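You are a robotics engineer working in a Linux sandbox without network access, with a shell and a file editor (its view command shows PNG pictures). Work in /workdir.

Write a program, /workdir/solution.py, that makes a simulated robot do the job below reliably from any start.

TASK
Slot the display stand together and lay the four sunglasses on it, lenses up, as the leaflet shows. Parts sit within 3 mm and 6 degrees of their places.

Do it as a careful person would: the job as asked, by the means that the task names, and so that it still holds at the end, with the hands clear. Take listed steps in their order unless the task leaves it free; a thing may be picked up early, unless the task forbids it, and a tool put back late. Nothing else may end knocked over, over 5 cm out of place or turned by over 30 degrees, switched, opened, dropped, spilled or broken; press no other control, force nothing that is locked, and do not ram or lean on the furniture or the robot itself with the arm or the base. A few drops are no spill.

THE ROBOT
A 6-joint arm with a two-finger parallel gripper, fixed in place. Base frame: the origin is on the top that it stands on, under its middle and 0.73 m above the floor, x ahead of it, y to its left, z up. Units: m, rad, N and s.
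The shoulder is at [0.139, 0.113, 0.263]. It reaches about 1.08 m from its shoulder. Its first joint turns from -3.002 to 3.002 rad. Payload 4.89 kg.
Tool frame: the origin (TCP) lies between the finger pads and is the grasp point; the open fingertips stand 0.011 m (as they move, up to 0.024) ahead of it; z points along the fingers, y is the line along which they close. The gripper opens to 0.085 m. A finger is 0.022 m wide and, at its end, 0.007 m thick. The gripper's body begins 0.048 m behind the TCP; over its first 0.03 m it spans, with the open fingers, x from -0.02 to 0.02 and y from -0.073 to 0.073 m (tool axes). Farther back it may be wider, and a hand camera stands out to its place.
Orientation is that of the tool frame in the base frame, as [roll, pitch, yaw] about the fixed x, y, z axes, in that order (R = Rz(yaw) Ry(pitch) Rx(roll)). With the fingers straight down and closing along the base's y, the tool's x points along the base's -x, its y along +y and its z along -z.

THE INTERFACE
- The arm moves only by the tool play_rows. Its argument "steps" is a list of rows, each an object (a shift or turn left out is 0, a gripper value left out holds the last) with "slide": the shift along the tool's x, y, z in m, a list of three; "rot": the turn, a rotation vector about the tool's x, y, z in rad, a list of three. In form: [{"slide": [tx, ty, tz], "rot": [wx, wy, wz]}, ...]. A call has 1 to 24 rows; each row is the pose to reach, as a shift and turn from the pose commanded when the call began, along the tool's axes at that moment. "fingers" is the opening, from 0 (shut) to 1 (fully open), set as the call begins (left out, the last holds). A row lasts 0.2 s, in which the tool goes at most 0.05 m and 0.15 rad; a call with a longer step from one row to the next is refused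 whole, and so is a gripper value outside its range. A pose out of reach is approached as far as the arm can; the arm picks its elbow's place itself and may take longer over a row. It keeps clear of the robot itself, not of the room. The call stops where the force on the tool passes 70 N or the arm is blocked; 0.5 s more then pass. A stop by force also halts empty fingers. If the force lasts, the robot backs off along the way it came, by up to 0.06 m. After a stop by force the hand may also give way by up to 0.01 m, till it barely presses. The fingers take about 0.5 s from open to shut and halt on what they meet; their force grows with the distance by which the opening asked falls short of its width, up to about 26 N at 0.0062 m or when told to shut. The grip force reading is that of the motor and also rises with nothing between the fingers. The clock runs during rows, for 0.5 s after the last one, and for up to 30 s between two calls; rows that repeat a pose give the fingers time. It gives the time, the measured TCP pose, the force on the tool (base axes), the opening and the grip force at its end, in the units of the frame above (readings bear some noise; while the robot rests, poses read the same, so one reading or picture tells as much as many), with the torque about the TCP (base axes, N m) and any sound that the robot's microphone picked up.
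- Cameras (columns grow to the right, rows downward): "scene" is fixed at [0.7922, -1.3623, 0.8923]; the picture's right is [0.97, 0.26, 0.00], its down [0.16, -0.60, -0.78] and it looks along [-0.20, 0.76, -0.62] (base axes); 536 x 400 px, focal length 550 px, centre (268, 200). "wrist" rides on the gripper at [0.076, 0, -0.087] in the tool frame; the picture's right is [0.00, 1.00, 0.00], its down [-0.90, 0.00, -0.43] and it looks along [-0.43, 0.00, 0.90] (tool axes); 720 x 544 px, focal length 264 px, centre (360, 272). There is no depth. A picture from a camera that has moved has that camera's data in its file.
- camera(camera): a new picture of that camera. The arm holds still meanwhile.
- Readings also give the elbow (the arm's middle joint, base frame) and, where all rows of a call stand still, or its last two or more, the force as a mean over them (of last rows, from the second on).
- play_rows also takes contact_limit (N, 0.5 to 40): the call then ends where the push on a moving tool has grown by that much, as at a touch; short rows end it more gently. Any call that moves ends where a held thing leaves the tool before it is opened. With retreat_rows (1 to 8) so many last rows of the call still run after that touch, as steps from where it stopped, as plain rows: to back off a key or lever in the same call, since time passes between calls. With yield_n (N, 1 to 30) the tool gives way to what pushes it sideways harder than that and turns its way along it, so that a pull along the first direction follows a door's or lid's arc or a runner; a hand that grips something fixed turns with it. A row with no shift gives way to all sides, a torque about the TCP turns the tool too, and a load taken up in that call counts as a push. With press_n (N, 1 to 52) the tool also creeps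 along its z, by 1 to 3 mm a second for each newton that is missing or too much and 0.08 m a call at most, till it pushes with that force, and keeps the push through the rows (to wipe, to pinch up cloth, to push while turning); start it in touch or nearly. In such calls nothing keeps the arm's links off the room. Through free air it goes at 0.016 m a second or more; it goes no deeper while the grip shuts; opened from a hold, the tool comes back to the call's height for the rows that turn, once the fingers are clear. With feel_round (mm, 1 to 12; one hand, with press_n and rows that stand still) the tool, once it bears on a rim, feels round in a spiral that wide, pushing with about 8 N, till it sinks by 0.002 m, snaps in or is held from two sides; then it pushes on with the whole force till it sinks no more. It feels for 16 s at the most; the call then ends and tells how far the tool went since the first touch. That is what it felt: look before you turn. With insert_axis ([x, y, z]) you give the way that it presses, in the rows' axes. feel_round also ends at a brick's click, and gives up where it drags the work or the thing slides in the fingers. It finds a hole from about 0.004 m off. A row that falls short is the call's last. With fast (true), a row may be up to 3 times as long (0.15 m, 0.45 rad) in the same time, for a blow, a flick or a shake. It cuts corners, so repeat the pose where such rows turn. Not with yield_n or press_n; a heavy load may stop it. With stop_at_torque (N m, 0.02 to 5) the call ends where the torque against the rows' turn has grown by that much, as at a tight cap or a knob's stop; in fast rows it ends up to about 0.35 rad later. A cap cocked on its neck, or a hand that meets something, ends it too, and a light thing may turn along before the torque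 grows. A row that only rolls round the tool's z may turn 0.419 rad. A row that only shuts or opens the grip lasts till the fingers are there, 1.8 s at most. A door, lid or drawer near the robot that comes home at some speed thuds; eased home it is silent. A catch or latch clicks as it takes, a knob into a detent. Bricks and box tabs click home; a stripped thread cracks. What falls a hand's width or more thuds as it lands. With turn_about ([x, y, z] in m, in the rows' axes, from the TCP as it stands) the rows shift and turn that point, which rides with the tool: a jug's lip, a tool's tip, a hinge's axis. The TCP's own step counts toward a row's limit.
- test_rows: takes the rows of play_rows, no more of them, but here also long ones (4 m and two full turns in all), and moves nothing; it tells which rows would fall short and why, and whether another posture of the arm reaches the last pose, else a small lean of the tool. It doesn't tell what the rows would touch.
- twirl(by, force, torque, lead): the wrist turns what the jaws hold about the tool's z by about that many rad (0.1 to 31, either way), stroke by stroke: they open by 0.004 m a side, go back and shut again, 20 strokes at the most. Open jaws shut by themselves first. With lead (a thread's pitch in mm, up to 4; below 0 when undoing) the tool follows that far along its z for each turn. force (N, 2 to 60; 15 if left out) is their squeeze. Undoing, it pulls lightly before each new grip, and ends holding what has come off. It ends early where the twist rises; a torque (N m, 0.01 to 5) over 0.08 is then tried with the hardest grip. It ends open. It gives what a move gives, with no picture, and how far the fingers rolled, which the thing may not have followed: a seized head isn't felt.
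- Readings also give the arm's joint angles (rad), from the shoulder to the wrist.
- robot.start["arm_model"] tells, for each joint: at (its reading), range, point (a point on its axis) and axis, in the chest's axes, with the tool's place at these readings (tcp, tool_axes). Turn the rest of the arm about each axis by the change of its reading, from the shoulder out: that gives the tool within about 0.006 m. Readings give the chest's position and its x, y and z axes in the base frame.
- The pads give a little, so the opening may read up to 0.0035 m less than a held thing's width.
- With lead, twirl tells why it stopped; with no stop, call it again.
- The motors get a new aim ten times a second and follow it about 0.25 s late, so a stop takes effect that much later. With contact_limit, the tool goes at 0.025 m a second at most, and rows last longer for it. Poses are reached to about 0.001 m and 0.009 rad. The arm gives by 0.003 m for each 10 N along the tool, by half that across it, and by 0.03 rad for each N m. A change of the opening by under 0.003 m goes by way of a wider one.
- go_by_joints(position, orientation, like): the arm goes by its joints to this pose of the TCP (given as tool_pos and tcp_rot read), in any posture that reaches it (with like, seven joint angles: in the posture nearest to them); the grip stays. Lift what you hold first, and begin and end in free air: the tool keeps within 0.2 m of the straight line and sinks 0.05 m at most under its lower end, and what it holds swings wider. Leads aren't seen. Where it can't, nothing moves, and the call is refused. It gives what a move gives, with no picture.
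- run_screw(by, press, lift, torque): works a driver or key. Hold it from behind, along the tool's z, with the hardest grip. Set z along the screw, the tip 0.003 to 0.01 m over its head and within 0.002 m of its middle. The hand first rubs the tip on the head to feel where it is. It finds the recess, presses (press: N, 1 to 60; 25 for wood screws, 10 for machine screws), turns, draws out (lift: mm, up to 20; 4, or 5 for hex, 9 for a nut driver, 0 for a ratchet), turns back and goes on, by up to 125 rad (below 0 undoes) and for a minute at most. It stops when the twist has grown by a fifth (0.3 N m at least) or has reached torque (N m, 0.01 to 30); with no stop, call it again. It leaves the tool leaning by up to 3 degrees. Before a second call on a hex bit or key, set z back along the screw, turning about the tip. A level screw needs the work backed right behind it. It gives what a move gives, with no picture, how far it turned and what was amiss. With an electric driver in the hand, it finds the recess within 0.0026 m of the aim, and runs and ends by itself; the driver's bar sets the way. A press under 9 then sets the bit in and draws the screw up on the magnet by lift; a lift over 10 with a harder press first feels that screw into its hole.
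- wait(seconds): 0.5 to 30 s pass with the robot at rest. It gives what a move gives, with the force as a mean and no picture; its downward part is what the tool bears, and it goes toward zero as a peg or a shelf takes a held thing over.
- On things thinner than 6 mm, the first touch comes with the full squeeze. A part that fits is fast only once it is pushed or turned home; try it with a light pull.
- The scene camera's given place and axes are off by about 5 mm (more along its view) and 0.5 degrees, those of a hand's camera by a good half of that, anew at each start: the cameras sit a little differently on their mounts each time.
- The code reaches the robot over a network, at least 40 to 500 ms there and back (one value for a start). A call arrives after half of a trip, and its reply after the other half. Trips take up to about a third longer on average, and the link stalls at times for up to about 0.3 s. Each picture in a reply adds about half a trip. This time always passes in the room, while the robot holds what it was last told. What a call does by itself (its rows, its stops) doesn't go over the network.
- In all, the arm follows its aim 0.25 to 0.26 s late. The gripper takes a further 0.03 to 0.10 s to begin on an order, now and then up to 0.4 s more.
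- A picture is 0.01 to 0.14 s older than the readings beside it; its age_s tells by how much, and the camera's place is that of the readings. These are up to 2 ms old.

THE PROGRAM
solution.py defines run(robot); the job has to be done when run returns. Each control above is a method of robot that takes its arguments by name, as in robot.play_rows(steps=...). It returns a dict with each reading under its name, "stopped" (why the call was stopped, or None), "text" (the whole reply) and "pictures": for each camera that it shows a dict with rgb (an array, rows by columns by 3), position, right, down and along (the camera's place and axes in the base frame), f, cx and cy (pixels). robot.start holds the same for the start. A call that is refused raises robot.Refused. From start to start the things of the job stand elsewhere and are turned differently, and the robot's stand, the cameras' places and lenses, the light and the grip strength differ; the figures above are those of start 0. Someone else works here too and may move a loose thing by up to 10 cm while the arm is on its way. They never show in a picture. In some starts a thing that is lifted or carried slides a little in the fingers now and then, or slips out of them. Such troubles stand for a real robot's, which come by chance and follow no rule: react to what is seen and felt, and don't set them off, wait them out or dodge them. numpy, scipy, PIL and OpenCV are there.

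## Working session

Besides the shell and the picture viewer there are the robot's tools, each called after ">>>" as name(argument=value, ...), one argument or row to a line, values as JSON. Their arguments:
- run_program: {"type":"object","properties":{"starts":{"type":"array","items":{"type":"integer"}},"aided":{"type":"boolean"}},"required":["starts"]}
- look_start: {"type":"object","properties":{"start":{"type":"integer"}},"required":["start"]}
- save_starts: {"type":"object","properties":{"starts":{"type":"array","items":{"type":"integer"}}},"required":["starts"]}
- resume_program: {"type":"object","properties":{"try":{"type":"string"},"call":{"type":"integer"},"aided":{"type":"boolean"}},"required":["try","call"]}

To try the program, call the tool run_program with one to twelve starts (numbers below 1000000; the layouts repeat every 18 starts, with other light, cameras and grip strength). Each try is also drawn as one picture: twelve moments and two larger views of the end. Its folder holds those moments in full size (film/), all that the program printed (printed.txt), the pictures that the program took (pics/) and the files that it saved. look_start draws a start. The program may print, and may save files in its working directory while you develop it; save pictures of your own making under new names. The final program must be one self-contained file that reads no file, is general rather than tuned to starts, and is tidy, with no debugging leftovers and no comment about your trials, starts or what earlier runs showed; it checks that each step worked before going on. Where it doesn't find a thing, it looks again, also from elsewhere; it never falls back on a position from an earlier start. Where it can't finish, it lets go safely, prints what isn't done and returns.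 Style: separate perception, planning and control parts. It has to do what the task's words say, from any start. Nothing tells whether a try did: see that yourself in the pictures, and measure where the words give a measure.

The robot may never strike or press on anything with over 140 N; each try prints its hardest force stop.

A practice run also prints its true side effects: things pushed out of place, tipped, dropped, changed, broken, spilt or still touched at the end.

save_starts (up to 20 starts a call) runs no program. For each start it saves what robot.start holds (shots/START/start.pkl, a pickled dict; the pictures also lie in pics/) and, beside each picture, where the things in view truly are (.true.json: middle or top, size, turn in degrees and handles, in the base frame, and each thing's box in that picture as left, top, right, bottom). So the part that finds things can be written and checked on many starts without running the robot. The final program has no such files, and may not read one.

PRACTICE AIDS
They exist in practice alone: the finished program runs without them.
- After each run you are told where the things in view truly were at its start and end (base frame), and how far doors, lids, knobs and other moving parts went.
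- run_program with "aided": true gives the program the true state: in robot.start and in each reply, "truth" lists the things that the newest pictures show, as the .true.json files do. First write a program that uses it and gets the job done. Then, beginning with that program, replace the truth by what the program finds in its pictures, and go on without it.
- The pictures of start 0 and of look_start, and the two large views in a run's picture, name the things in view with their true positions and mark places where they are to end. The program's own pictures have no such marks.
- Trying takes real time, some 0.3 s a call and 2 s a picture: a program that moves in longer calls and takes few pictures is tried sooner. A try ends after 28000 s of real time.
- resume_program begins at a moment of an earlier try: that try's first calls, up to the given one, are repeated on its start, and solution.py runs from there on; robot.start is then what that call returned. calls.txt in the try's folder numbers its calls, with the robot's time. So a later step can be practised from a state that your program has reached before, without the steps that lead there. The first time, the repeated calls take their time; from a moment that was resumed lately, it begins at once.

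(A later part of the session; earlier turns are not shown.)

View /workdir/tmp/a.png

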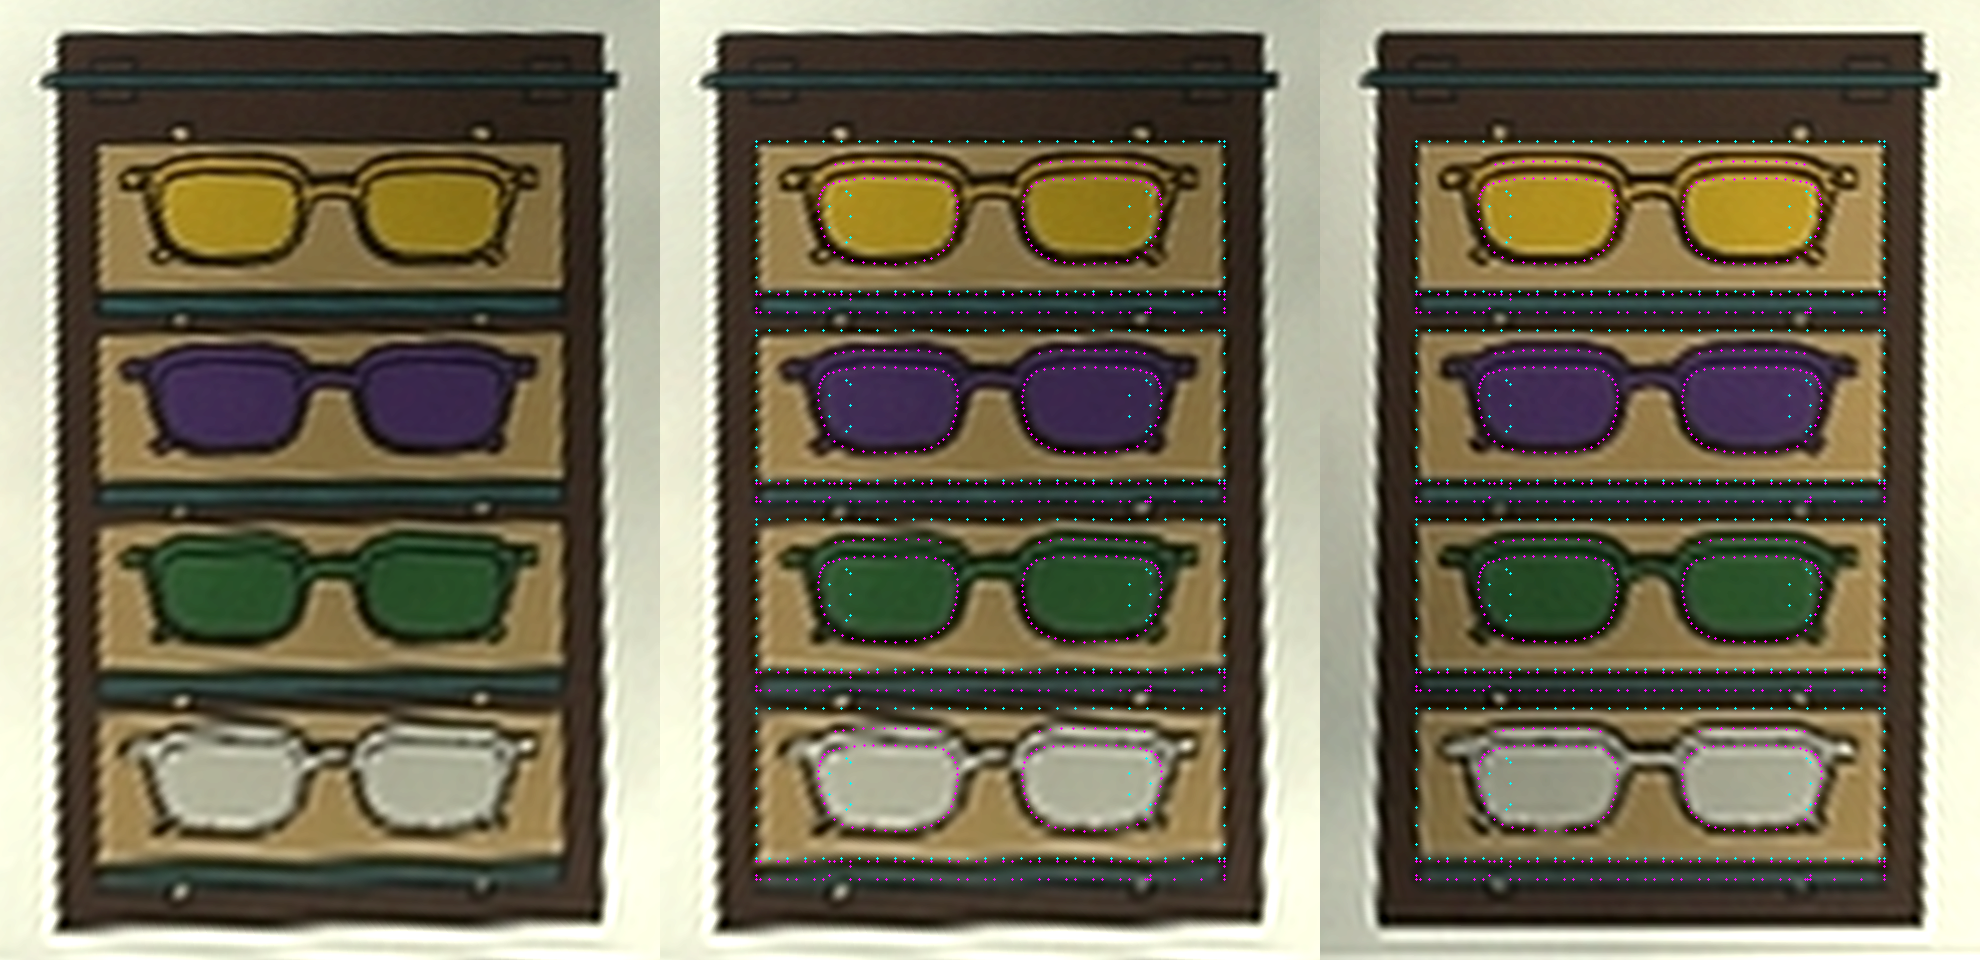

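```bash
cd /workdir; ls; ls tmp tmp/src; cat tmp/src/a_geometry.py
```

```text
pics
runs
shots
solution.py
start0
tmp
tmp:
_all.py
a.png
arm0.py
arm1.py
arm2.py
b.png
build.py
cal.pkl
cal0.pkl
collect1.py
data.py
env.py
fit0.py
lib.py
m1.py
m2.py
m3.py
o1.txt
o2.txt
rect.py
scenes0.png
scenes1.png
show.py
src
t1.py
t2.py
t3.py
t4.py
t5.py
t6.py

tmp/src:
a_geometry.py
b_perception.py
"""Slots the display stand together and lays the four sunglasses on it.

Lengths are millimetres, angles radians, and a pose is a 4x4 matrix. The stand's own frame has its origin on the
table under the middle of the base, x towards the lowest step, y across the steps and z up.
"""
import itertools

import cv2
import numpy as np
from scipy.interpolate import CubicSpline
from scipy.spatial.transform import Rotation

inv = np.linalg.inv


# ======================================================================================================================
# Geometry
# ======================================================================================================================

def frame(x=0.0, y=0.0, z=0.0, roll=0.0, pitch=0.0, yaw=0.0):
    pose = np.eye(4)
    pose[:3, :3] = Rotation.from_euler('xyz', [roll, pitch, yaw]).as_matrix()
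    pose[:3, 3] = x, y, z
    return pose


def motion(twist):
    """The pose given by a shift and a rotation vector, or one for each row of them."""
    twist = np.asarray(twist, float)
    pose = np.tile(np.eye(4), (*twist.shape[:-1], 1, 1))
    pose[..., :3, :3] = Rotation.from_rotvec(twist[..., 3:]).as_matrix()
    pose[..., :3, 3] = twist[..., :3]
    return pose


def twist_of(pose):
    return np.r_[pose[:3, 3], Rotation.from_matrix(pose[:3, :3]).as_rotvec()]


def carry(pose, points):
    return points @ pose[:3, :3].T + pose[:3, 3]


def heading(pose):
    return np.arctan2(pose[1, 0], pose[0, 0])


def raised(pose, height):
    return frame(z=height) @ pose


def distance(a, b):
    return np.linalg.norm(a[:3, 3] - b[:3, 3])


def box(x, y, z):
    """A box as its lowest and highest corner. A single number stands for a span of that size about zero."""
    return np.array([sorted(s) if np.ndim(s) else (-s / 2, s / 2) for s in (x, y, z)], float).T


def span(middle, size):
    return middle - size / 2, middle + size / 2


def corners(block):
    return np.array(list(itertools.product(*block.T)))


def ticks(low, high, spacing, margin):
    margin = min(margin, 0.4 * (high - low))
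    return np.linspace(low + margin, high - margin, max(2, int((high - low - 2 * margin) / spacing) + 1))


class Solid:
    """Disjoint blocks with disjoint pockets cut into them."""

    def __init__(self, blocks, pockets=()):
        self.blocks = np.array(blocks)
        self.boxes = np.array([*blocks, *pockets])
        self.signs = np.r_[np.ones(len(blocks)), -np.ones(len(pockets))]
        self.bounds = np.array([self.blocks[:, 0].min(0), self.blocks[:, 1].max(0)])

    def contains(self, points):
        points = points[:, None]
        return ((points > self.boxes[:, 0]) & (points < self.boxes[:, 1])).all(2) @ self.signs > 0

    def thickness_between(self, eye, points):
        """How much material lies on the straight way from the eye to each point."""
        rays = points - eye
        bounds = (self.boxes - eye)[None] / np.where(abs(rays) < 1e-9, 1e-9, rays)[:, None, None]
        enter, leave = bounds.min(2).max(2).clip(0, 1), bounds.max(2).min(2).clip(0, 1)
        return (leave - enter).clip(0) @ self.signs * np.linalg.norm(rays, axis=1)

    def gap_to(self, points):
        """The least distance of the points from the blocks, negative inside."""
        outside = np.maximum(self.blocks[:, 0] - points[:, None], points[:, None] - self.blocks[:, 1])
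        return (np.linalg.norm(outside.clip(0), axis=2) + outside.max(2).clip(None, 0)).min()

    def edge_points(self, spacing=3.0):
        """Points on the edges as rows of (place, direction, normal of one face, normal of the other)."""
        rows, unit = [], np.eye(3)
        quadrants = list(itertools.product((-1, 1), repeat=2))
        for block, axis, (i, j) in itertools.product(self.boxes, range(3), itertools.product((0, 1), repeat=2)):
            a, b = (axis + 1) % 3, (axis + 2) % 3
            places = (ticks(*block[:, axis], spacing, 1.5)[:, None] * unit[axis]
                      + block[i, a] * unit[a] + block[j, b] * unit[b])
            filled = np.array([self.contains(places + 0.01 * (s * unit[a] + t * unit[b])) for s, t in quadrants]).T
            for place, around in zip(places, filled):
                if around.sum() == 1:
                    s, t = quadrants[around.argmax()]
                    rows.append((place, unit[axis], -s * unit[a], -t * unit[b]))
        return np.array(rows)

    def face_points(self, spacing=8.0, margin=2.5):
        """Points on the faces as rows of (place, normal)."""
        rows = []
        for block, axis, side in itertools.product(self.blocks, range(3), (0, 1)):
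            normal = np.eye(3)[axis] * (2 * side - 1)
            axes = [[block[side, k]] if k == axis else ticks(*block[:, k], spacing, margin) for k in range(3)]
            places = np.array(list(itertools.product(*axes)))
            bare = self.contains(places - 0.01 * normal) & ~self.contains(places + 0.01 * normal)
            rows += [(place, normal) for place in places[bare]]
        return np.array(rows)


class Shape:
    """What a thing looks like: its bodies as (solid, place) pairs, its edges, and patches of known colour."""

    def __init__(self, bodies, edges, patches):
        self.bodies, self.edges, self.patches = bodies, edges, patches

    @classmethod
    def plain(cls, solid, colour):
        return cls([(solid, np.eye(4))], solid.edge_points(), {colour: solid.face_points()})

    @classmethod
    def join(cls, shapes):
        colours = {colour for shape in shapes for colour in shape.patches}
        return cls([body for shape in shapes for body in shape.bodies], np.vstack([shape.edges for shape in shapes]),
                   {c: np.vstack([shape.patches[c] for shape in shapes if c in shape.patches]) for c in colours})

    def at(self, pose):
        def moved(rows):
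            rows = rows @ pose[:3, :3].T
            rows[:, 0] += pose[:3, 3]
            return rows

        return Shape([(solid, pose @ place) for solid, place in self.bodies], moved(self.edges),
                     {colour: moved(rows) for colour, rows in self.patches.items()})


# ======================================================================================================================
# The kit
# ======================================================================================================================

STEPS = range(4)
STEP_DEPTH, STEP_RISE, LOWEST_STEP = 63.0, 22.0, 38.0
BASE_TOP, POCKET_FLOOR = 18.0, 4.0
CHEEK_X, CHEEK_Y, POST_X, POST_Y = 9.8, 50.0, -133.3, 72.0
NOTCH_X, TAB_X = 120.5, 91.4


def step_top(step):
    return LOWEST_STEP + STEP_RISE * step


def base_shape():
    depth = POCKET_FLOOR, BASE_TOP
    grooves = [box(span(CHEEK_X, 257.4), span(side * CHEEK_Y, 6.8), depth) for side in (-1, 1)]
    holes = [box(span(POST_X, 14.8), span(side * POST_Y, 14.8), depth) for side in (-1, 1)]
    return Shape.plain(Solid([box(296, 180, (0, BASE_TOP))], grooves + holes), 'walnut')


def cheek_shape():
    blocks, notches = [], []
    for step in STEPS:
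        back, top = STEP_DEPTH * step, step_top(step) - 57
        blocks.append(box((127.8 - back, -128 if step == 3 else 127.8 - back - STEP_DEPTH), 6, (-53, top)))
        blocks.append(box(span(TAB_X - back, 16), 6, (top, top + 6)))
        notches.append(box(span(NOTCH_X - back, 6.8), 6, (top - 7, top)))
    return Shape.plain(Solid(blocks, notches), 'birch')


def sign_shape():
    solid = Solid([box(190, 4, 100)], [box(span(side * POST_Y, 14.8), 4, (-50, -41)) for side in (-1, 1)])
    faces = solid.face_points()
    beside_mirror = (abs(faces[:, 0, 0]) > 66) | (faces[:, 0, 2] > 46)
    return Shape([(solid, np.eye(4))], solid.edge_points(), {'teal': faces[beside_mirror]})


def glasses_shape(colour):
    """Folded sunglasses: x along the frame, y from the brow to the nose, z the way the lenses face."""
    lens = np.array([(11, -5), (11.5, 3.2), (15.4, 11.3), (24.8, 15.3), (38.6, 15.6), (51.8, 11.9), (56.8, 0.9),
                     (56.5, -7.5), (52.3, -11.2), (42, -12.6), (28, -12.5), (15.6, -11.3)])
    rim = np.array([(7, -6.1), (8.9, 3.9), (13.7, 13.2), (24.4, 17.5), (38.9, 17.8), (53.2, 13.7), (59.4, 1.5),
                    (60.5, -8.9), (54.2, -16.3), (42.3, -18.3), (27.7, -18.3), (13.4, -16.2)])

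    def both_sides(outline, at):
        x, y = CubicSpline(np.arange(13), np.vstack([outline, outline[:1]]), bc_type='periodic')(at).T
        return np.vstack([np.c_[side * x, y, 7.9 - 2.5 * (x / 50) ** 2] for side in (-1, 1)])

    def facing_up(*columns):
        return np.stack([*columns, np.tile((0.0, 0.0, 1.0), (len(columns[0]), 1))], 1)

    around, brow = np.arange(0, 12, 0.25), np.arange(8.25, 11, 0.25)
    places, ahead = (np.vstack([both_sides(lens, around + d), both_sides(rim, brow + d)]) for d in (0, 0.01))
    tangents = (ahead - places) / np.linalg.norm(ahead - places, axis=1, keepdims=True)
    band = both_sides((lens + rim) / 2, np.r_[around[::3], brow]) + (0, 0, 1)
    glass = both_sides(0.7 * lens + 0.3 * lens.mean(0), around[::4])
    solid = Solid([box(137, (-18, -6), (-11, 4)), box(118, (-6, 17.5), (-9, 4))])
    return Shape([(solid, np.eye(4))], facing_up(places, tangents, facing_up(places)[:, 1]),
                 {colour: facing_up(band), 'black': facing_up(glass)})


BASE = base_shape()
CHEEK = cheek_shape()
RAIL = Shape.plain(Solid([box(156, 6, 28)], [box(span(s * CHEEK_Y, 6.8), 6, (-14, -7)) for s in (-1, 1)]), 'teal')
BOARD = Shape.plain(Solid([box(156, 50, 6)], [box(span(s * CHEEK_Y, 7), 17, 6) for s in (-1, 1)]), 'birch')
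POST = Shape.plain(Solid([box(14, 14, 145)], [box(4.8, 14, (54.5, 72.5))]), 'walnut')
SIGN = sign_shape()
GLASSES = {colour: glasses_shape(colour) for colour in ('white', 'green', 'purple', 'yellow')}
GLASSES_AT_REST = frame(z=13, pitch=-0.075)
```

```bash
cd /workdir; cat tmp/src/b_perception.py; cat tmp/build.py tmp/env.py tmp/data.py tmp/t5.py
```

```text
# ======================================================================================================================
# Perception
# ======================================================================================================================

NOMINAL_MOUNT = np.array([[0, -0.9028, -0.43, 76.4], [1, 0, 0, 0], [0, -0.43, 0.9028, -87.8], [0, 0, 0, 1]])

# Ranges of log(red / green), log(blue / green) and log brightness, all relative to the grey table.
COLOURS = {
    'walnut': ((0.15, 0.38), (-0.33, -0.04), (-1.1, 0.0)),
    'birch': ((-0.06, 0.2), (-0.45, -0.12), (-0.4, 1.2)),
    'teal': ((-1.1, -0.22), (-0.1, 0.12), (-1.3, 0.5)),
    'black': ((-0.12, 0.1), (-0.06, 0.22), (-3.0, -0.7)),
    'white': ((-0.06, 0.06), (-0.06, 0.06), (0.25, 1.5)),
    'green': ((-1.2, -0.3), (-0.7, -0.2), (-0.6, 0.6)),
    'purple': ((0.1, 0.6), (0.3, 1.1), (-0.6, 0.7)),
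    'yellow': ((0.08, 0.36), (-2.0, -0.62), (-0.5, 1.2)),
}


def finger_reach(opening):
    """How far the fingertips stand ahead of the tool's origin."""
    return np.sqrt(57.5 ** 2 - (opening / 2 - 5.7) ** 2) - 33.0


def hand_solid(opening):
    tip, half = finger_reach(opening), opening / 2
    blocks = [box(40, 2 * max(67, half + 32), (tip - 102, tip - 66)), box(76, 90, (tip - 220, tip - 102))]
    for side in (-1, 1):
        for width, inner, outer, low, high in ((22, 0, 7.5, 0, 18), (22, 0, 10, 18, 28), (24, 0, 13.5, 28, 37),
                                               (32, 0, 24, 37, 44), (34, 0, 32, 44, 54), (38, 0, 38, 54, 66)):
            blocks.append(box(width, (side * (half + inner), side * (half + outer)), (tip - high, tip - low)))
    return Solid(blocks)


class Camera:
    """What is learnt about the wrist camera on the job: how it sits on its mount, and its colour cast."""

    def __init__(self):
        self.correction = np.eye(4)
        self.cast = np.zeros(2)


class View:
    """One wrist picture, with the maps that shapes are matched against."""

    def __init__(self, picture, opening, camera):
        self.camera = camera
        self.focal = picture['f']
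        self.centre = np.array([picture['cx'], picture['cy']]) - 0.5
        self.reported = np.eye(4)
        axes = np.array([picture[name] for name in ('right', 'down', 'along')]).T
        self.reported[:3, :3] = Rotation.from_matrix(axes).as_matrix()
        self.reported[:3, 3] = 1000 * np.array(picture['position'])
        self.tool = self.reported @ inv(NOMINAL_MOUNT)
        self.hand = hand_solid(opening)
        self.image = np.asarray(picture['rgb'], np.float32)
        logs = np.log(cv2.GaussianBlur(self.image, (0, 0), 0.8) + 16)
        self.chroma = logs[..., ::2] - logs[..., 1:2]
        self.brightness = logs.max(2) - np.median(logs[:len(logs) // 2].max(2))
        self._trace_edges(logs)
        self._maps = {}

    def _trace_edges(self, logs):
        slope_x, slope_y = (cv2.Sobel(logs, cv2.CV_32F, *order) / 8 for order in ((1, 0), (0, 1)))
        noise = np.median(np.hypot(slope_x, slope_y).max(2))
        threshold = 1000 * max(0.02, 3.5 * noise)
        edges = cv2.Canny((1000 * slope_x).astype(np.int16), (1000 * slope_y).astype(np.int16), 0.6 * threshold,
                          threshold, L2gradient=True)
        self.edge_distance, nearest = cv2.distanceTransformWithLabels(255 - edges, cv2.DIST_L2, 5,
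                                                                      labelType=cv2.DIST_LABEL_PIXEL)
        doubled = ((slope_x + 1j * slope_y) ** 2).sum(2)[edges > 0]
        self.edge_angle = np.r_[0, doubled / abs(doubled)].astype(np.complex64)[nearest]

    @property
    def pose(self):
        return self.reported @ self.camera.correction

    def pixels(self, seen):
        """The pixels of points given in the camera's frame."""
        return seen[..., :2] / np.maximum(seen[..., 2:], 1.0) * self.focal + self.centre

    def project(self, points):
        return self.pixels(carry(inv(self.pose), points))

    def free_area(self):
        """Where the picture shows neither its own border nor the hand."""
        if 'free' not in self._maps:
            free = np.zeros(self.image.shape[:2], np.uint8)
            free[4:-4, 4:-4] = 1
            for block in self.hand.blocks:
                seen = carry(inv(self.pose) @ self.tool, corners(block))
                if seen[:, 2].min() > 5:
                    cv2.fillConvexPoly(free, cv2.convexHull(self.pixels(seen).astype(np.int32)), 0)
            self._maps['free'] = cv2.erode(free, np.ones((3, 3), np.uint8)) > 0
        return self._maps['free']

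    def index(self, pixels):
        rows, columns = self.image.shape[:2]
        whole = (pixels + 0.5).astype(np.int32)
        return whole[..., 1].clip(0, rows - 1), whole[..., 0].clip(0, columns - 1)

    def visible(self, points, bodies):
        """Which points show in the picture, given the (solid, pose) pairs that may hide them."""
        shown = self.free_area()[self.index(self.project(points))]
        for solid, pose in bodies:
            local = inv(pose)
            shown[shown] = solid.thickness_between(carry(local, self.pose[:3, 3]), carry(local, points[shown])) < 0.3
        return shown

    def colour_match(self, colour, slack=0):
        """For each pixel, how well one within so many pixels of it fits a named colour, from 0 to 1."""
        if (colour, slack) not in self._maps:
            if slack:
                match = cv2.dilate(self.colour_match(colour), np.ones((2 * slack + 1,) * 2, np.uint8))
            else:
                features = np.dstack([self.chroma - self.camera.cast, self.brightness])
                low, high = np.array(COLOURS[colour]).T
                excess = np.maximum(low - features, features - high).clip(0) / (0.05, 0.05, 0.15)
                match = np.exp(-0.5 * (excess ** 2).sum(2)).astype(np.float32)
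            self._maps[colour, slack] = match
        return self._maps[colour, slack]

    def nearest_edges(self, pixels, normals, reach):
        """Searches along the normals; gives the offset of the best colour step and its strength."""
        offsets = np.arange(-reach - 1, reach + 1.01, 0.25)
        profile = 0
        for aside in (-1, 0, 1):
            line = (pixels + aside * normals[:, ::-1] * (1, -1))[:, None] + normals[:, None] * offsets[:, None]
            profile = profile + cv2.remap(self.image, line.astype(np.float32), None, cv2.INTER_CUBIC) / 3
        slope = np.linalg.norm(profile[:, 4:] - profile[:, :-4], axis=2)
        before, at, after, offsets = slope[:, :-2], slope[:, 1:-1], slope[:, 2:], offsets[3:-3]
        peaks = np.where((at >= before) & (at > after), at, 0)
        best = np.arange(len(pixels)), (np.sqrt(peaks) * np.exp(-0.5 * (offsets / reach) ** 2)).argmax(1)
        fraction = 0.5 * (before - after)[best] / np.minimum((before - 2 * at + after)[best], -1e-6)
        return offsets[best[1]] + 0.25 * fraction.clip(-1, 1), peaks[best]


def learn_colour_cast(view, area):
    """The commonest tint within an area of the grey table is the camera's cast."""
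    (x0, y0), (x1, y1) = area
    points = np.array(list(itertools.product(np.arange(x0, x1, 5), np.arange(y0, y1, 5), [0])))
    tints = view.chroma[view.index(view.project(points[view.visible(points, [])]))]
    crowd = (np.linalg.norm(tints[::20, None] - tints, axis=2) < 0.04).sum(1)
    view.camera.cast = tints[np.linalg.norm(tints - tints[::20][crowd.argmax()], axis=1) < 0.06].mean(0)


class EdgeMatches:
    """The visible edge points of a posed shape, each paired with an edge in one picture."""

    def __init__(self, view, shape, pose, others, reach):
        self.view = view
        bodies = [(solid, pose @ place) for solid, place in shape.bodies] + list(others)
        points, tangents = shape.edges[:, 0], shape.edges[:, 1]
        shown = view.visible(carry(pose, points), bodies)
        pixels = view.project(carry(pose, points))
        along = view.project(carry(pose, points + 0.1 * tangents)) - pixels
        length = np.linalg.norm(along, axis=1)
        shown &= length > 0.015
        direction = abs(tangents[shown]).argmax(1)
        shares = np.bincount(direction)[direction] ** -0.5
        self.visible, self.all_shares = shown.sum(), shares.sum()
        points, pixels = points[shown], pixels[shown]
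        normals = along[shown, ::-1] * (1, -1) / length[shown, None]
        offsets, strength = view.nearest_edges(pixels, normals, reach) if shown.any() else np.zeros((2, 0))
        found = strength > 5
        self.points, self.normals, self.shares = points[found], normals[found], shares[found]
        self.targets = (pixels + normals * offsets[:, None])[found]
        self.weights = (strength[found] / 25).clip(0, 1) * (length[shown][found] * 10).clip(0, 1)

    def residuals(self, pose):
        """Pixel errors, and their derivatives by a twist of the body and by one of the camera."""
        relative = inv(self.view.pose) @ pose
        seen = carry(relative, self.points)
        errors = ((self.view.pixels(seen) - self.targets) * self.normals).sum(1)
        depth = seen[:, 2:]
        pull = np.c_[self.normals, -(self.normals * seen[:, :2]).sum(1, keepdims=True) / depth]
        pull *= self.view.focal / depth
        local = pull @ relative[:3, :3]
        return errors, np.c_[local, np.cross(self.points, local)], -np.c_[pull, np.cross(seen, pull)]


class Fit:
    """A measured pose, with the shares of the visible edges and patches that the pictures bear out."""

    def __init__(self, pose, support, tint, visible):
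        self.pose, self.support, self.tint, self.visible = pose, support, tint, visible
        self.score = support * tint if visible >= 25 else 0.0


def tint_share(shape, pose, views, others):
    """The share of the visible patches that have the right colour, for the colour that does worst."""
    placed, shares = shape.at(pose), []
    for colour, rows in placed.patches.items():
        matches = []
        for view in views:
            sight = view.pose[:3, 3] - rows[:, 0]
            points = rows[(sight * rows[:, 1]).sum(1) > 0.25 * np.linalg.norm(sight, axis=1), 0]
            points = points[view.visible(points, placed.bodies + list(others))]
            matches += list(view.colour_match(colour)[view.index(view.project(points))])
        shares.append((sum(matches) + 0.5) / (len(matches) + 1))
    return min(shares)


def refine(shape, guess, views, freedom, others=(), reaches=(3, 2, 1.5), calibrate=False):
    """Fits a shape to the edges in the views.

    The freedom tells how far the pose may be expected to lie from the guess along and about each of its axes.
    With calibrate, the way the camera sits on its mount is fitted too.
    """
    pose, camera = guess, views[0].camera
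    mount_freedom = np.repeat((5.0, 0.01), 3) if calibrate else np.zeros(6)
    prior = 1 / np.maximum(np.r_[freedom, mount_freedom], 1e-7) ** 2
    for reach in reaches:
        matches = [EdgeMatches(view, shape, pose, others, reach) for view in views]
        weights = np.concatenate([match.weights for match in matches])
        for _ in range(5):
            errors, by_body, by_camera = map(np.concatenate, zip(*(match.residuals(pose) for match in matches)))
            jacobian = np.c_[by_body, by_camera]
            weighted = jacobian.T * weights / (1 + (errors / (0.3 * reach)) ** 2)
            offset = np.r_[twist_of(inv(guess) @ pose), twist_of(camera.correction) * calibrate]
            step = -np.linalg.solve(weighted @ jacobian + np.diag(prior), weighted @ errors + prior * offset)
            pose = pose @ motion(step[:6])
            camera.correction = camera.correction @ motion(step[6:] * calibrate)
    borne_out = np.concatenate([match.shares for match in matches]) @ (abs(errors) < 1)
    support = borne_out / max(sum(match.all_shares for match in matches), 1)
    return Fit(pose, support, tint_share(shape, pose, views, others), sum(match.visible for match in matches))


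def thinned(rows, count):
    return rows[np.random.default_rng(0).permutation(len(rows))[:count]].astype(np.float32)


def seen_from(view, poses, rows):
    """Rows of a point and some directions, in the camera's frame, for each of many poses."""
    relative = (inv(view.pose) @ poses).astype(np.float32)
    turned = [rows[:, k] @ relative[:, :3, :3].transpose(0, 2, 1) for k in range(rows.shape[1])]
    turned[0] += relative[:, None, :3, 3]
    return turned


def facing(points, normals):
    return (points * normals).sum(2) < 0


def colour_scores(shape, poses, views, tolerance):
    """For each pose, about what share of the patches fall on their colour."""
    scores = np.ones(len(poses))
    for colour, rows in shape.patches.items():
        upward = rows[:, 1] @ poses[0, 2, :3]
        rows = np.vstack([thinned(rows[upward > 0.5], 14), thinned(rows[abs(upward) <= 0.5], 14)])
        total, count = 0.0, 2.0
        for view in views:
            points, normals = seen_from(view, poses, rows)
            index = view.index(view.pixels(points))
            shown = view.free_area()[index] & facing(points, normals)
            slack = int(0.5 * tolerance * view.focal / max(np.median(points[:, 0, 2]), 80) + 0.5)
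            total, count = total + (view.colour_match(colour, slack)[index] * shown).sum(1), count + shown.sum(1)
        scores = np.minimum(scores, total / count)
    return scores


def edge_scores(shape, poses, views, tolerance):
    """For each pose, about what share of the edges fall near an edge that runs their way."""
    direction = abs(shape.edges[:, 1]).argmax(1)
    rows = np.vstack([thinned(shape.edges[direction == k], 40) for k in range(3)])
    total, count = 0.0, 20.0
    for view in views:
        points, tangents, *normals = seen_from(view, poses, rows)
        index = view.index(view.pixels(points))
        shown = view.free_area()[index] & (facing(points, normals[0]) | facing(points, normals[1]))
        along = tangents[..., :2] * points[..., 2:] - points[..., :2] * tangents[..., 2:]
        across = (along[..., 1] - 1j * along[..., 0]) ** 2
        aligned = (view.edge_angle[index] * across.conj()).real / (abs(across) + 1e-6)
        slack = 0.7 + 0.5 * tolerance * view.focal / np.maximum(points[..., 2], 40)
        near = np.exp(-0.5 * (view.edge_distance[index] / slack) ** 2)
        total, count = total + (near * aligned.clip(0) ** 2 * shown).sum(1), count + shown.sum(1)
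    return total / count


def best_poses(shape, guess, views, extent, tolerance, count):
    """The best distinct poses on a grid about the guess, whose cells move the shape by about the tolerance."""
    points = shape.edges[:, 0]
    levers = [np.linalg.norm(np.delete(points, axis, 1), axis=1).max() for axis in range(3)]
    cell = tolerance / np.r_[1, 1, 1, np.multiply(levers, 0.7)]
    axes = [np.linspace(-size, size, 2 * int(np.ceil(size / step)) + 1) for size, step in zip(extent, cell)]
    twists = np.stack(np.meshgrid(*axes), -1).reshape(-1, 6)

    def scored(function, twists):
        chunks = np.array_split(twists, len(twists) // 4000 + 1)
        return np.concatenate([function(shape, guess @ motion(chunk), views, tolerance) for chunk in chunks])

    scores = scored(colour_scores, twists)
    keep = np.argsort(-scores)[:np.clip((scores > 0.4).sum(), 2000, 30000)]
    twists, scores = twists[keep], np.sqrt(scores[keep]) * scored(edge_scores, twists[keep])
    found = []
    while len(found) < count and scores.max() > 0:
        best = twists[scores.argmax()]
        found.append(guess @ motion(best))
        scores[(abs(twists - best) < 2.5 * cell).all(1)] = 0
    return found, cell * (np.array(extent) > 0)


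def search(shape, guess, views, extent, others=(), count=2, freedom=None):
    """Fits of a shape within an extent along and about the axes of a guess, the best first."""
    extent = np.array(extent, float)
    tolerance = np.clip(extent[:3].max() / 6, 1.2, 7)
    poses, cell = best_poses(shape, guess, views, extent, tolerance, count)
    fits = []
    for pose in poses:
        if tolerance > 2:
            pose, = best_poses(shape, pose, views, 1.2 * cell, tolerance / 3.5, 1)[0] or [pose]
        fits.append(refine(shape, pose, views, extent if freedom is None else freedom, others))
    return sorted(fits, key=lambda fit: -fit.score)
import glob,sys
def source(dev=False):
    return ''.join(open(f).read() for f in sorted(glob.glob('/workdir/tmp/src/[a-y]_*.py'))+(['/workdir/tmp/src/z_dev.py'] if dev else []))
if __name__=='__main__': open('/workdir/solution.py','w').write(source(len(sys.argv)>1))
import sys,time; sys.path.insert(0,'/workdir/tmp')
from data import *
import build
open('/workdir/tmp/_all.py','w').write(build.source())
from _all import *
np.set_printoptions(precision=2,suppress=True,linewidth=170)
def views_of(L,cam): return [View(l['pic'],l['o']['gripper_width']*1000,cam) for l in L]
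def truth_of(L):
    t=L[0]['truth']; return t['things'] if isinstance(t,dict) else t
KIND={'stand base':(BASE,90),'stepped cheek':(CHEEK,90),'front rail':(RAIL,0),'shelf board':(BOARD,0),'forked post':(POST,90),'mirror sign':(SIGN,0)}
def tpose(q):
    y0=KIND.get(q['name'],(0,0))[1]; c=np.array(q['centre'])*1000
    if q['name']=='stand base': c[2]=0
    return frame(*c,yaw=np.radians((q['yaw']-y0+90)%180-90))
def draw(view,items,scale=2,others=()):
    im=cv2.resize(view.image.astype(np.uint8),None,fx=scale,fy=scale,interpolation=cv2.INTER_CUBIC)
    for sh,T in items:
        P=carry(T,sh.edges[:,0]); ok=view.visible(P,[b for s,t in items for b in s.at(t).bodies])
        for q in view.project(P[ok]): cv2.circle(im,tuple(int(v) for v in (q+0.5)*scale*8-4),6,(255,0,255),-1,cv2.LINE_AA,3)
    return im
def p6(T): t=twist_of(T); return np.r_[t[:3],t[3:]*1000]
import pickle,glob,json,cv2,numpy as np
RUNS=[d for d in sorted(glob.glob('/workdir/runs/01[13]_start*')) if not d.endswith('start19')]
def load(d):
    L=pickle.load(open(d+'/log.pkl','rb')); F=sorted(glob.glob(d+'/pics/*_wrist.png'))[1:]
    assert len(F)==len(L),(len(F),len(L))
    for l,f in zip(L,F): l['pic']['rgb']=cv2.imread(f)[:,:,::-1].copy()
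    return L
def montage(ims,n=3,scale=0.7,name='/workdir/tmp/a.png'):
    ims=[cv2.resize(i,None,fx=scale,fy=scale,interpolation=cv2.INTER_AREA if scale<1 else cv2.INTER_CUBIC) for i in ims]
    while len(ims)%n: ims.append(ims[0]*0)
    cv2.imwrite(name,np.vstack([np.hstack(ims[i:i+n]) for i in range(0,len(ims),n)])[:,:,::-1])
from env import *
import pickle
C=pickle.load(open('cal.pkl','rb')); I4=np.eye(4); SLAB=[(Solid([box(4000,4000,(0,19))]),I4)]
for d in RUNS[int(sys.argv[1]):int(sys.argv[2])]:
    L=load(d); cam=Camera(); V=views_of(L,cam); T=truth_of(L); learn_colour_cast(V[0],((200,-750),(550,-50)))
    t0=t=time.time(); F=search(BASE,frame(400,-400),V[:1],(220,300,0,0,0,np.pi),count=6); B=C[d][2]
    print(d[-2:],' '.join(f'{f.score:.2f}@{distance(f.pose,B):.0f},{heading(f.pose):.0f}' for f in F[:2]),end=' ')
    cam.correction=C[d][0]; W=[V[0],V[4],V[5]]
    for name,sh,z,n,oth in (('stepped cheek',CHEEK,57,2,SLAB),('front rail',RAIL,18,4,SLAB),('shelf board',BOARD,15,4,()),('forked post',POST,74.5,2,SLAB),('mirror sign',SIGN,54,1,SLAB))+tuple((c+' sunglasses',GLASSES[c].at(GLASSES_AT_REST),0,1,()) for c in GLASSES):
        t=time.time(); F=search(sh,frame(400,-370,z),W,(260,470,0,0,0,0.45),oth,count=2*n+3)
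        G=[]
        for f in F:
            if all(distance(f.pose,g.pose)>12 for g in G): G.append(f)
        tr=[tpose(q) for q in T if q['name']==name]
        print(name.split()[0 if 'sung' in name else 1][:5],f"{G[n-1].score:.2f}/{G[n].score if len(G)>n else 0:.2f}@{sorted(min([np.linalg.norm((f.pose-q)[:2,3]) for q in tr]+[0]*(not tr)) for f in G[:n])[-1-(sh is BOARD)]:.0f}",end=' ')
    print(round(time.time()-t0))
```

```bash
cd /workdir; cat tmp/arm2.py | head -220; cat tmp/collect1.py | sed -n 1,200p | tail -70
```

```text
import numpy as np, pickle
from scipy.spatial.transform import Rotation as Rot
np.set_printoptions(precision=2,suppress=True,linewidth=150)
def Rz(a): return Rot.from_euler('z',a).as_matrix()
def down(yaw=0.0,pitch=0.0,roll=0.0):
    return Rz(yaw)@Rot.from_euler('yx',[pitch,roll]).as_matrix()@np.diag([-1.,1,-1])
def tip(w): return .011+np.sqrt(.0575**2-(w/2-.0057)**2)-.044
class Arm:
    def __init__(s,robot):
        s.r=robot; s.take(robot.start); s.log=[]; s.p=s.mp.copy(); s.R=s.mR.copy()
    def take(s,o):
        s.o=o; s.mp=np.array(o['tool_pos']); s.mR=Rot.from_euler('xyz',o['tcp_rot']).as_matrix(); return o
    def go(s,p,R=None,step=0.045,turn=0.14,ease=0,hold=0,**kw):
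        R=s.R if R is None else R; p=np.array(p,float)
        d=p-s.p; w=Rot.from_matrix(R@s.R.T).as_rotvec(); L=max(np.linalg.norm(d)/step,np.linalg.norm(w)/turn,1e-9)
        rest=[0.0]; k=0
        while rest[-1]<L:
            rest.append(rest[-1]+min(1,0.03*1.6**k if ease else 1)); k+=1
        fr=[1-r/rest[-1] for r in rest[-2::-1]]+[1]*hold
        p0,R0=s.p,s.R
        for i in range(0,len(fr),24):
            P=[(p0+d*f,Rot.from_rotvec(w*f).as_matrix()@R0) for f in fr[i:i+24]]
            o=s.take(s.r.play_rows(steps=[{'slide':list(s.R.T@(a-s.p)),'rot':list(Rot.from_matrix(s.R.T@b).as_rotvec())} for a,b in P],**kw))
            if o['stopped']:
                f=(s.mp-p0)@d/max(d@d,1e-12); s.p=p0+d*f; s.R=Rot.from_rotvec(w*f).as_matrix()@R0; return o
            s.p,s.R=P[-1]
        return o
    def err(s,p,R): return (s.mp-p)*1000,Rot.from_matrix(s.mR@R.T).as_rotvec()*1000
    def exact(s,p,R=None,**kw):
        s.go(p,R,ease=1,hold=1,**kw); print('exact',*s.err(s.p,s.R))
    def grip(s,w,n=2):
        o=s.take(s.r.play_rows(steps=[{}]*n,fingers=w/0.085)); print('grip',w,o['gripper_width'],o['grasp_force'],o['force'],o['ft_torque']); return o
    def say(s,t):
        print(t,s.mp*1000,'err',*s.err(s.p,s.R),s.o['force'],s.o['ft_torque'],s.o['gripper_width'],(s.o['stopped'] or '')[:40],[l for l in s.o['text'].split('\n') if l.split(':')[0] not in ('clock','tool_pos','tcp_rot','force','ft_torque','gripper_width','grasp_force','joint angles','elbow','chest position','chest axes',"joints allow a turn about the tool's z of",'mean force') and 'as much as was asked' not in l])
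    def pic(s,tag,c='wrist'):
        o=s.r.camera(camera=c); s.log.append(dict(tag=tag,pic=o['pictures'][c],o={k:v for k,v in s.o.items()},truth=o.get('truth')))
        return o
    def save(s): pickle.dump(s.log,open('log.pkl','wb'))
B=np.array([0.4749,-0.3791,0]); by=-0.0358; Z=np.array([0,0,1.])
def base(u,v,z): return B+Rz(by)@np.array([u,v,0])+[0,0,z]
import numpy as np, pickle
from scipy.spatial.transform import Rotation as Rot
np.set_printoptions(precision=2,suppress=True,linewidth=150)
def Rz(a): return Rot.from_euler('z',a).as_matrix()
def down(yaw=0.0,pitch=0.0,roll=0.0):
    return Rz(yaw)@Rot.from_euler('yx',[pitch,roll]).as_matrix()@np.diag([-1.,1,-1])
def tip(w): return .011+np.sqrt(.0575**2-(w/2-.0057)**2)-.044
class Arm:
    def __init__(s,robot):
        s.r=robot; s.take(robot.start); s.log=[]; s.p=s.mp.copy(); s.R=s.mR.copy()
    def take(s,o):
        s.o=o; s.mp=np.array(o['tool_pos']); s.mR=Rot.from_euler('xyz',o['tcp_rot']).as_matrix(); return o
    def go(s,p,R=None,step=0.045,turn=0.14,ease=0,hold=0,**kw):
        R=s.R if R is None else R; p=np.array(p,float)
        d=p-s.p; w=Rot.from_matrix(R@s.R.T).as_rotvec(); L=max(np.linalg.norm(d)/step,np.linalg.norm(w)/turn,1e-9)
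        rest=[0.0]; k=0
        while rest[-1]<L:
            rest.append(rest[-1]+min(1,0.03*1.6**k if ease else 1)); k+=1
        fr=[1-r/rest[-1] for r in rest[-2::-1]]+[1]*hold
        p0,R0=s.p,s.R
        for i in range(0,len(fr),24):
            P=[(p0+d*f,Rot.from_rotvec(w*f).as_matrix()@R0) for f in fr[i:i+24]]
            o=s.take(s.r.play_rows(steps=[{'slide':list(s.R.T@(a-s.p)),'rot':list(Rot.from_matrix(s.R.T@b).as_rotvec())} for a,b in P],**kw))
            if o['stopped']:
                f=(s.mp-p0)@d/max(d@d,1e-12); s.p=p0+d*f; s.R=Rot.from_rotvec(w*f).as_matrix()@R0; return o
            s.p,s.R=P[-1]
            if 'out of reach' in o['text']:
                print(p,[l for l in o['text'].split('\n') if 'out of reach' in l]); s.p,s.R=s.mp.copy(),s.mR.copy(); return o
        return o
    def err(s,p,R): return (s.mp-p)*1000,Rot.from_matrix(s.mR@R.T).as_rotvec()*1000
    def exact(s,p,R=None,**kw):
        s.go(p,R,ease=1,hold=1,**kw); print('exact',*s.err(s.p,s.R))
    def grip(s,w,n=2):
        o=s.take(s.r.play_rows(steps=[{}]*n,fingers=w/0.085)); print('grip',w,o['gripper_width'],o['grasp_force'],o['force'],o['ft_torque']); return o
    def say(s,t):
        print(t,s.mp*1000,'err',*s.err(s.p,s.R),s.o['force'],s.o['ft_torque'],s.o['gripper_width'],(s.o['stopped'] or '')[:40],[l for l in s.o['text'].split('\n') if l.split(':')[0] not in ('clock','tool_pos','tcp_rot','force','ft_torque','gripper_width','grasp_force','joint angles','elbow','chest position','chest axes',"joints allow a turn about the tool's z of",'mean force') and 'as much as was asked' not in l])
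    def pic(s,tag,c='wrist'):
        o=s.r.camera(camera=c); s.log.append(dict(tag=tag,pic=o['pictures'][c],o={k:v for k,v in s.o.items()},truth=o.get('truth')))
        return o
    def save(s): pickle.dump(s.log,open('log.pkl','wb'))
B=np.array([0.4749,-0.3791,0]); by=-0.0358; Z=np.array([0,0,1.])
def base(u,v,z): return B+Rz(by)@np.array([u,v,0])+[0,0,z]
def run(robot):
    a=Arm(robot); T={}
    def pic(tag):
        o=a.pic(tag); a.log[-1]['pic']={k:v for k,v in a.log[-1]['pic'].items() if k!='rgb'}; a.log[-1]['o'].pop('pictures',None)
        return o.get('truth')
    a.go(a.p*[1,1,0]+Z*0.38)
    a.go([0.40,-0.40,0.38],down(),hold=1); t=pic('over')
    t=t['things'] if isinstance(t,dict) else t
    b=[q for q in t if q['name']=='stand base'][0]; B=np.array(b['centre'])*[1,1,0]; by=np.radians((b['yaw']%180)-90)
    for yaw,off,z in ((0,(-0.035,0),0.16),(-1.57,(0,0.0),0.14),(-2.9,(0.035,0),0.16)):
        a.go(B+Rz(by)@[*off,0]+Z*(z+0.04),down(by+yaw),hold=1); pic('cal')
    for dy in (0.25,-0.24):
        a.go(B+[-0.01,dy,0.30],down(),hold=1); pic('survey')
    def one(name,k=0): return sorted([q for q in t if q['name']==name],key=lambda q:q['centre'][0])[k]
    for name,k,dx,z,y0 in (('front rail',0,0,0.11,0),('shelf board',-1,0.075,0.11,0),('green sunglasses',0,0.03,0.11,0),('stepped cheek',0,-0.026,0.17,90),('mirror sign',0,0,0.18,0),('forked post',0,0,0.2,90)):
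        try: q=one(name,k)
        except IndexError: continue
        y=np.radians((q['yaw']-y0+90)%180-90); p=np.array(q['centre'])*[1,1,0]+Rz(y)@[dx,0,0]
        a.go(a.p*[1,1,0]+Z*0.22); a.go(p+Z*0.22,down(y),fingers=(0.064 if 'board' in name else 0.05 if 'glass' in name else 0.024)/0.085); a.go(p+Z*z,hold=1); pic(name)
    a.go(a.p*[1,1,0]+Z*0.3); a.save()
```

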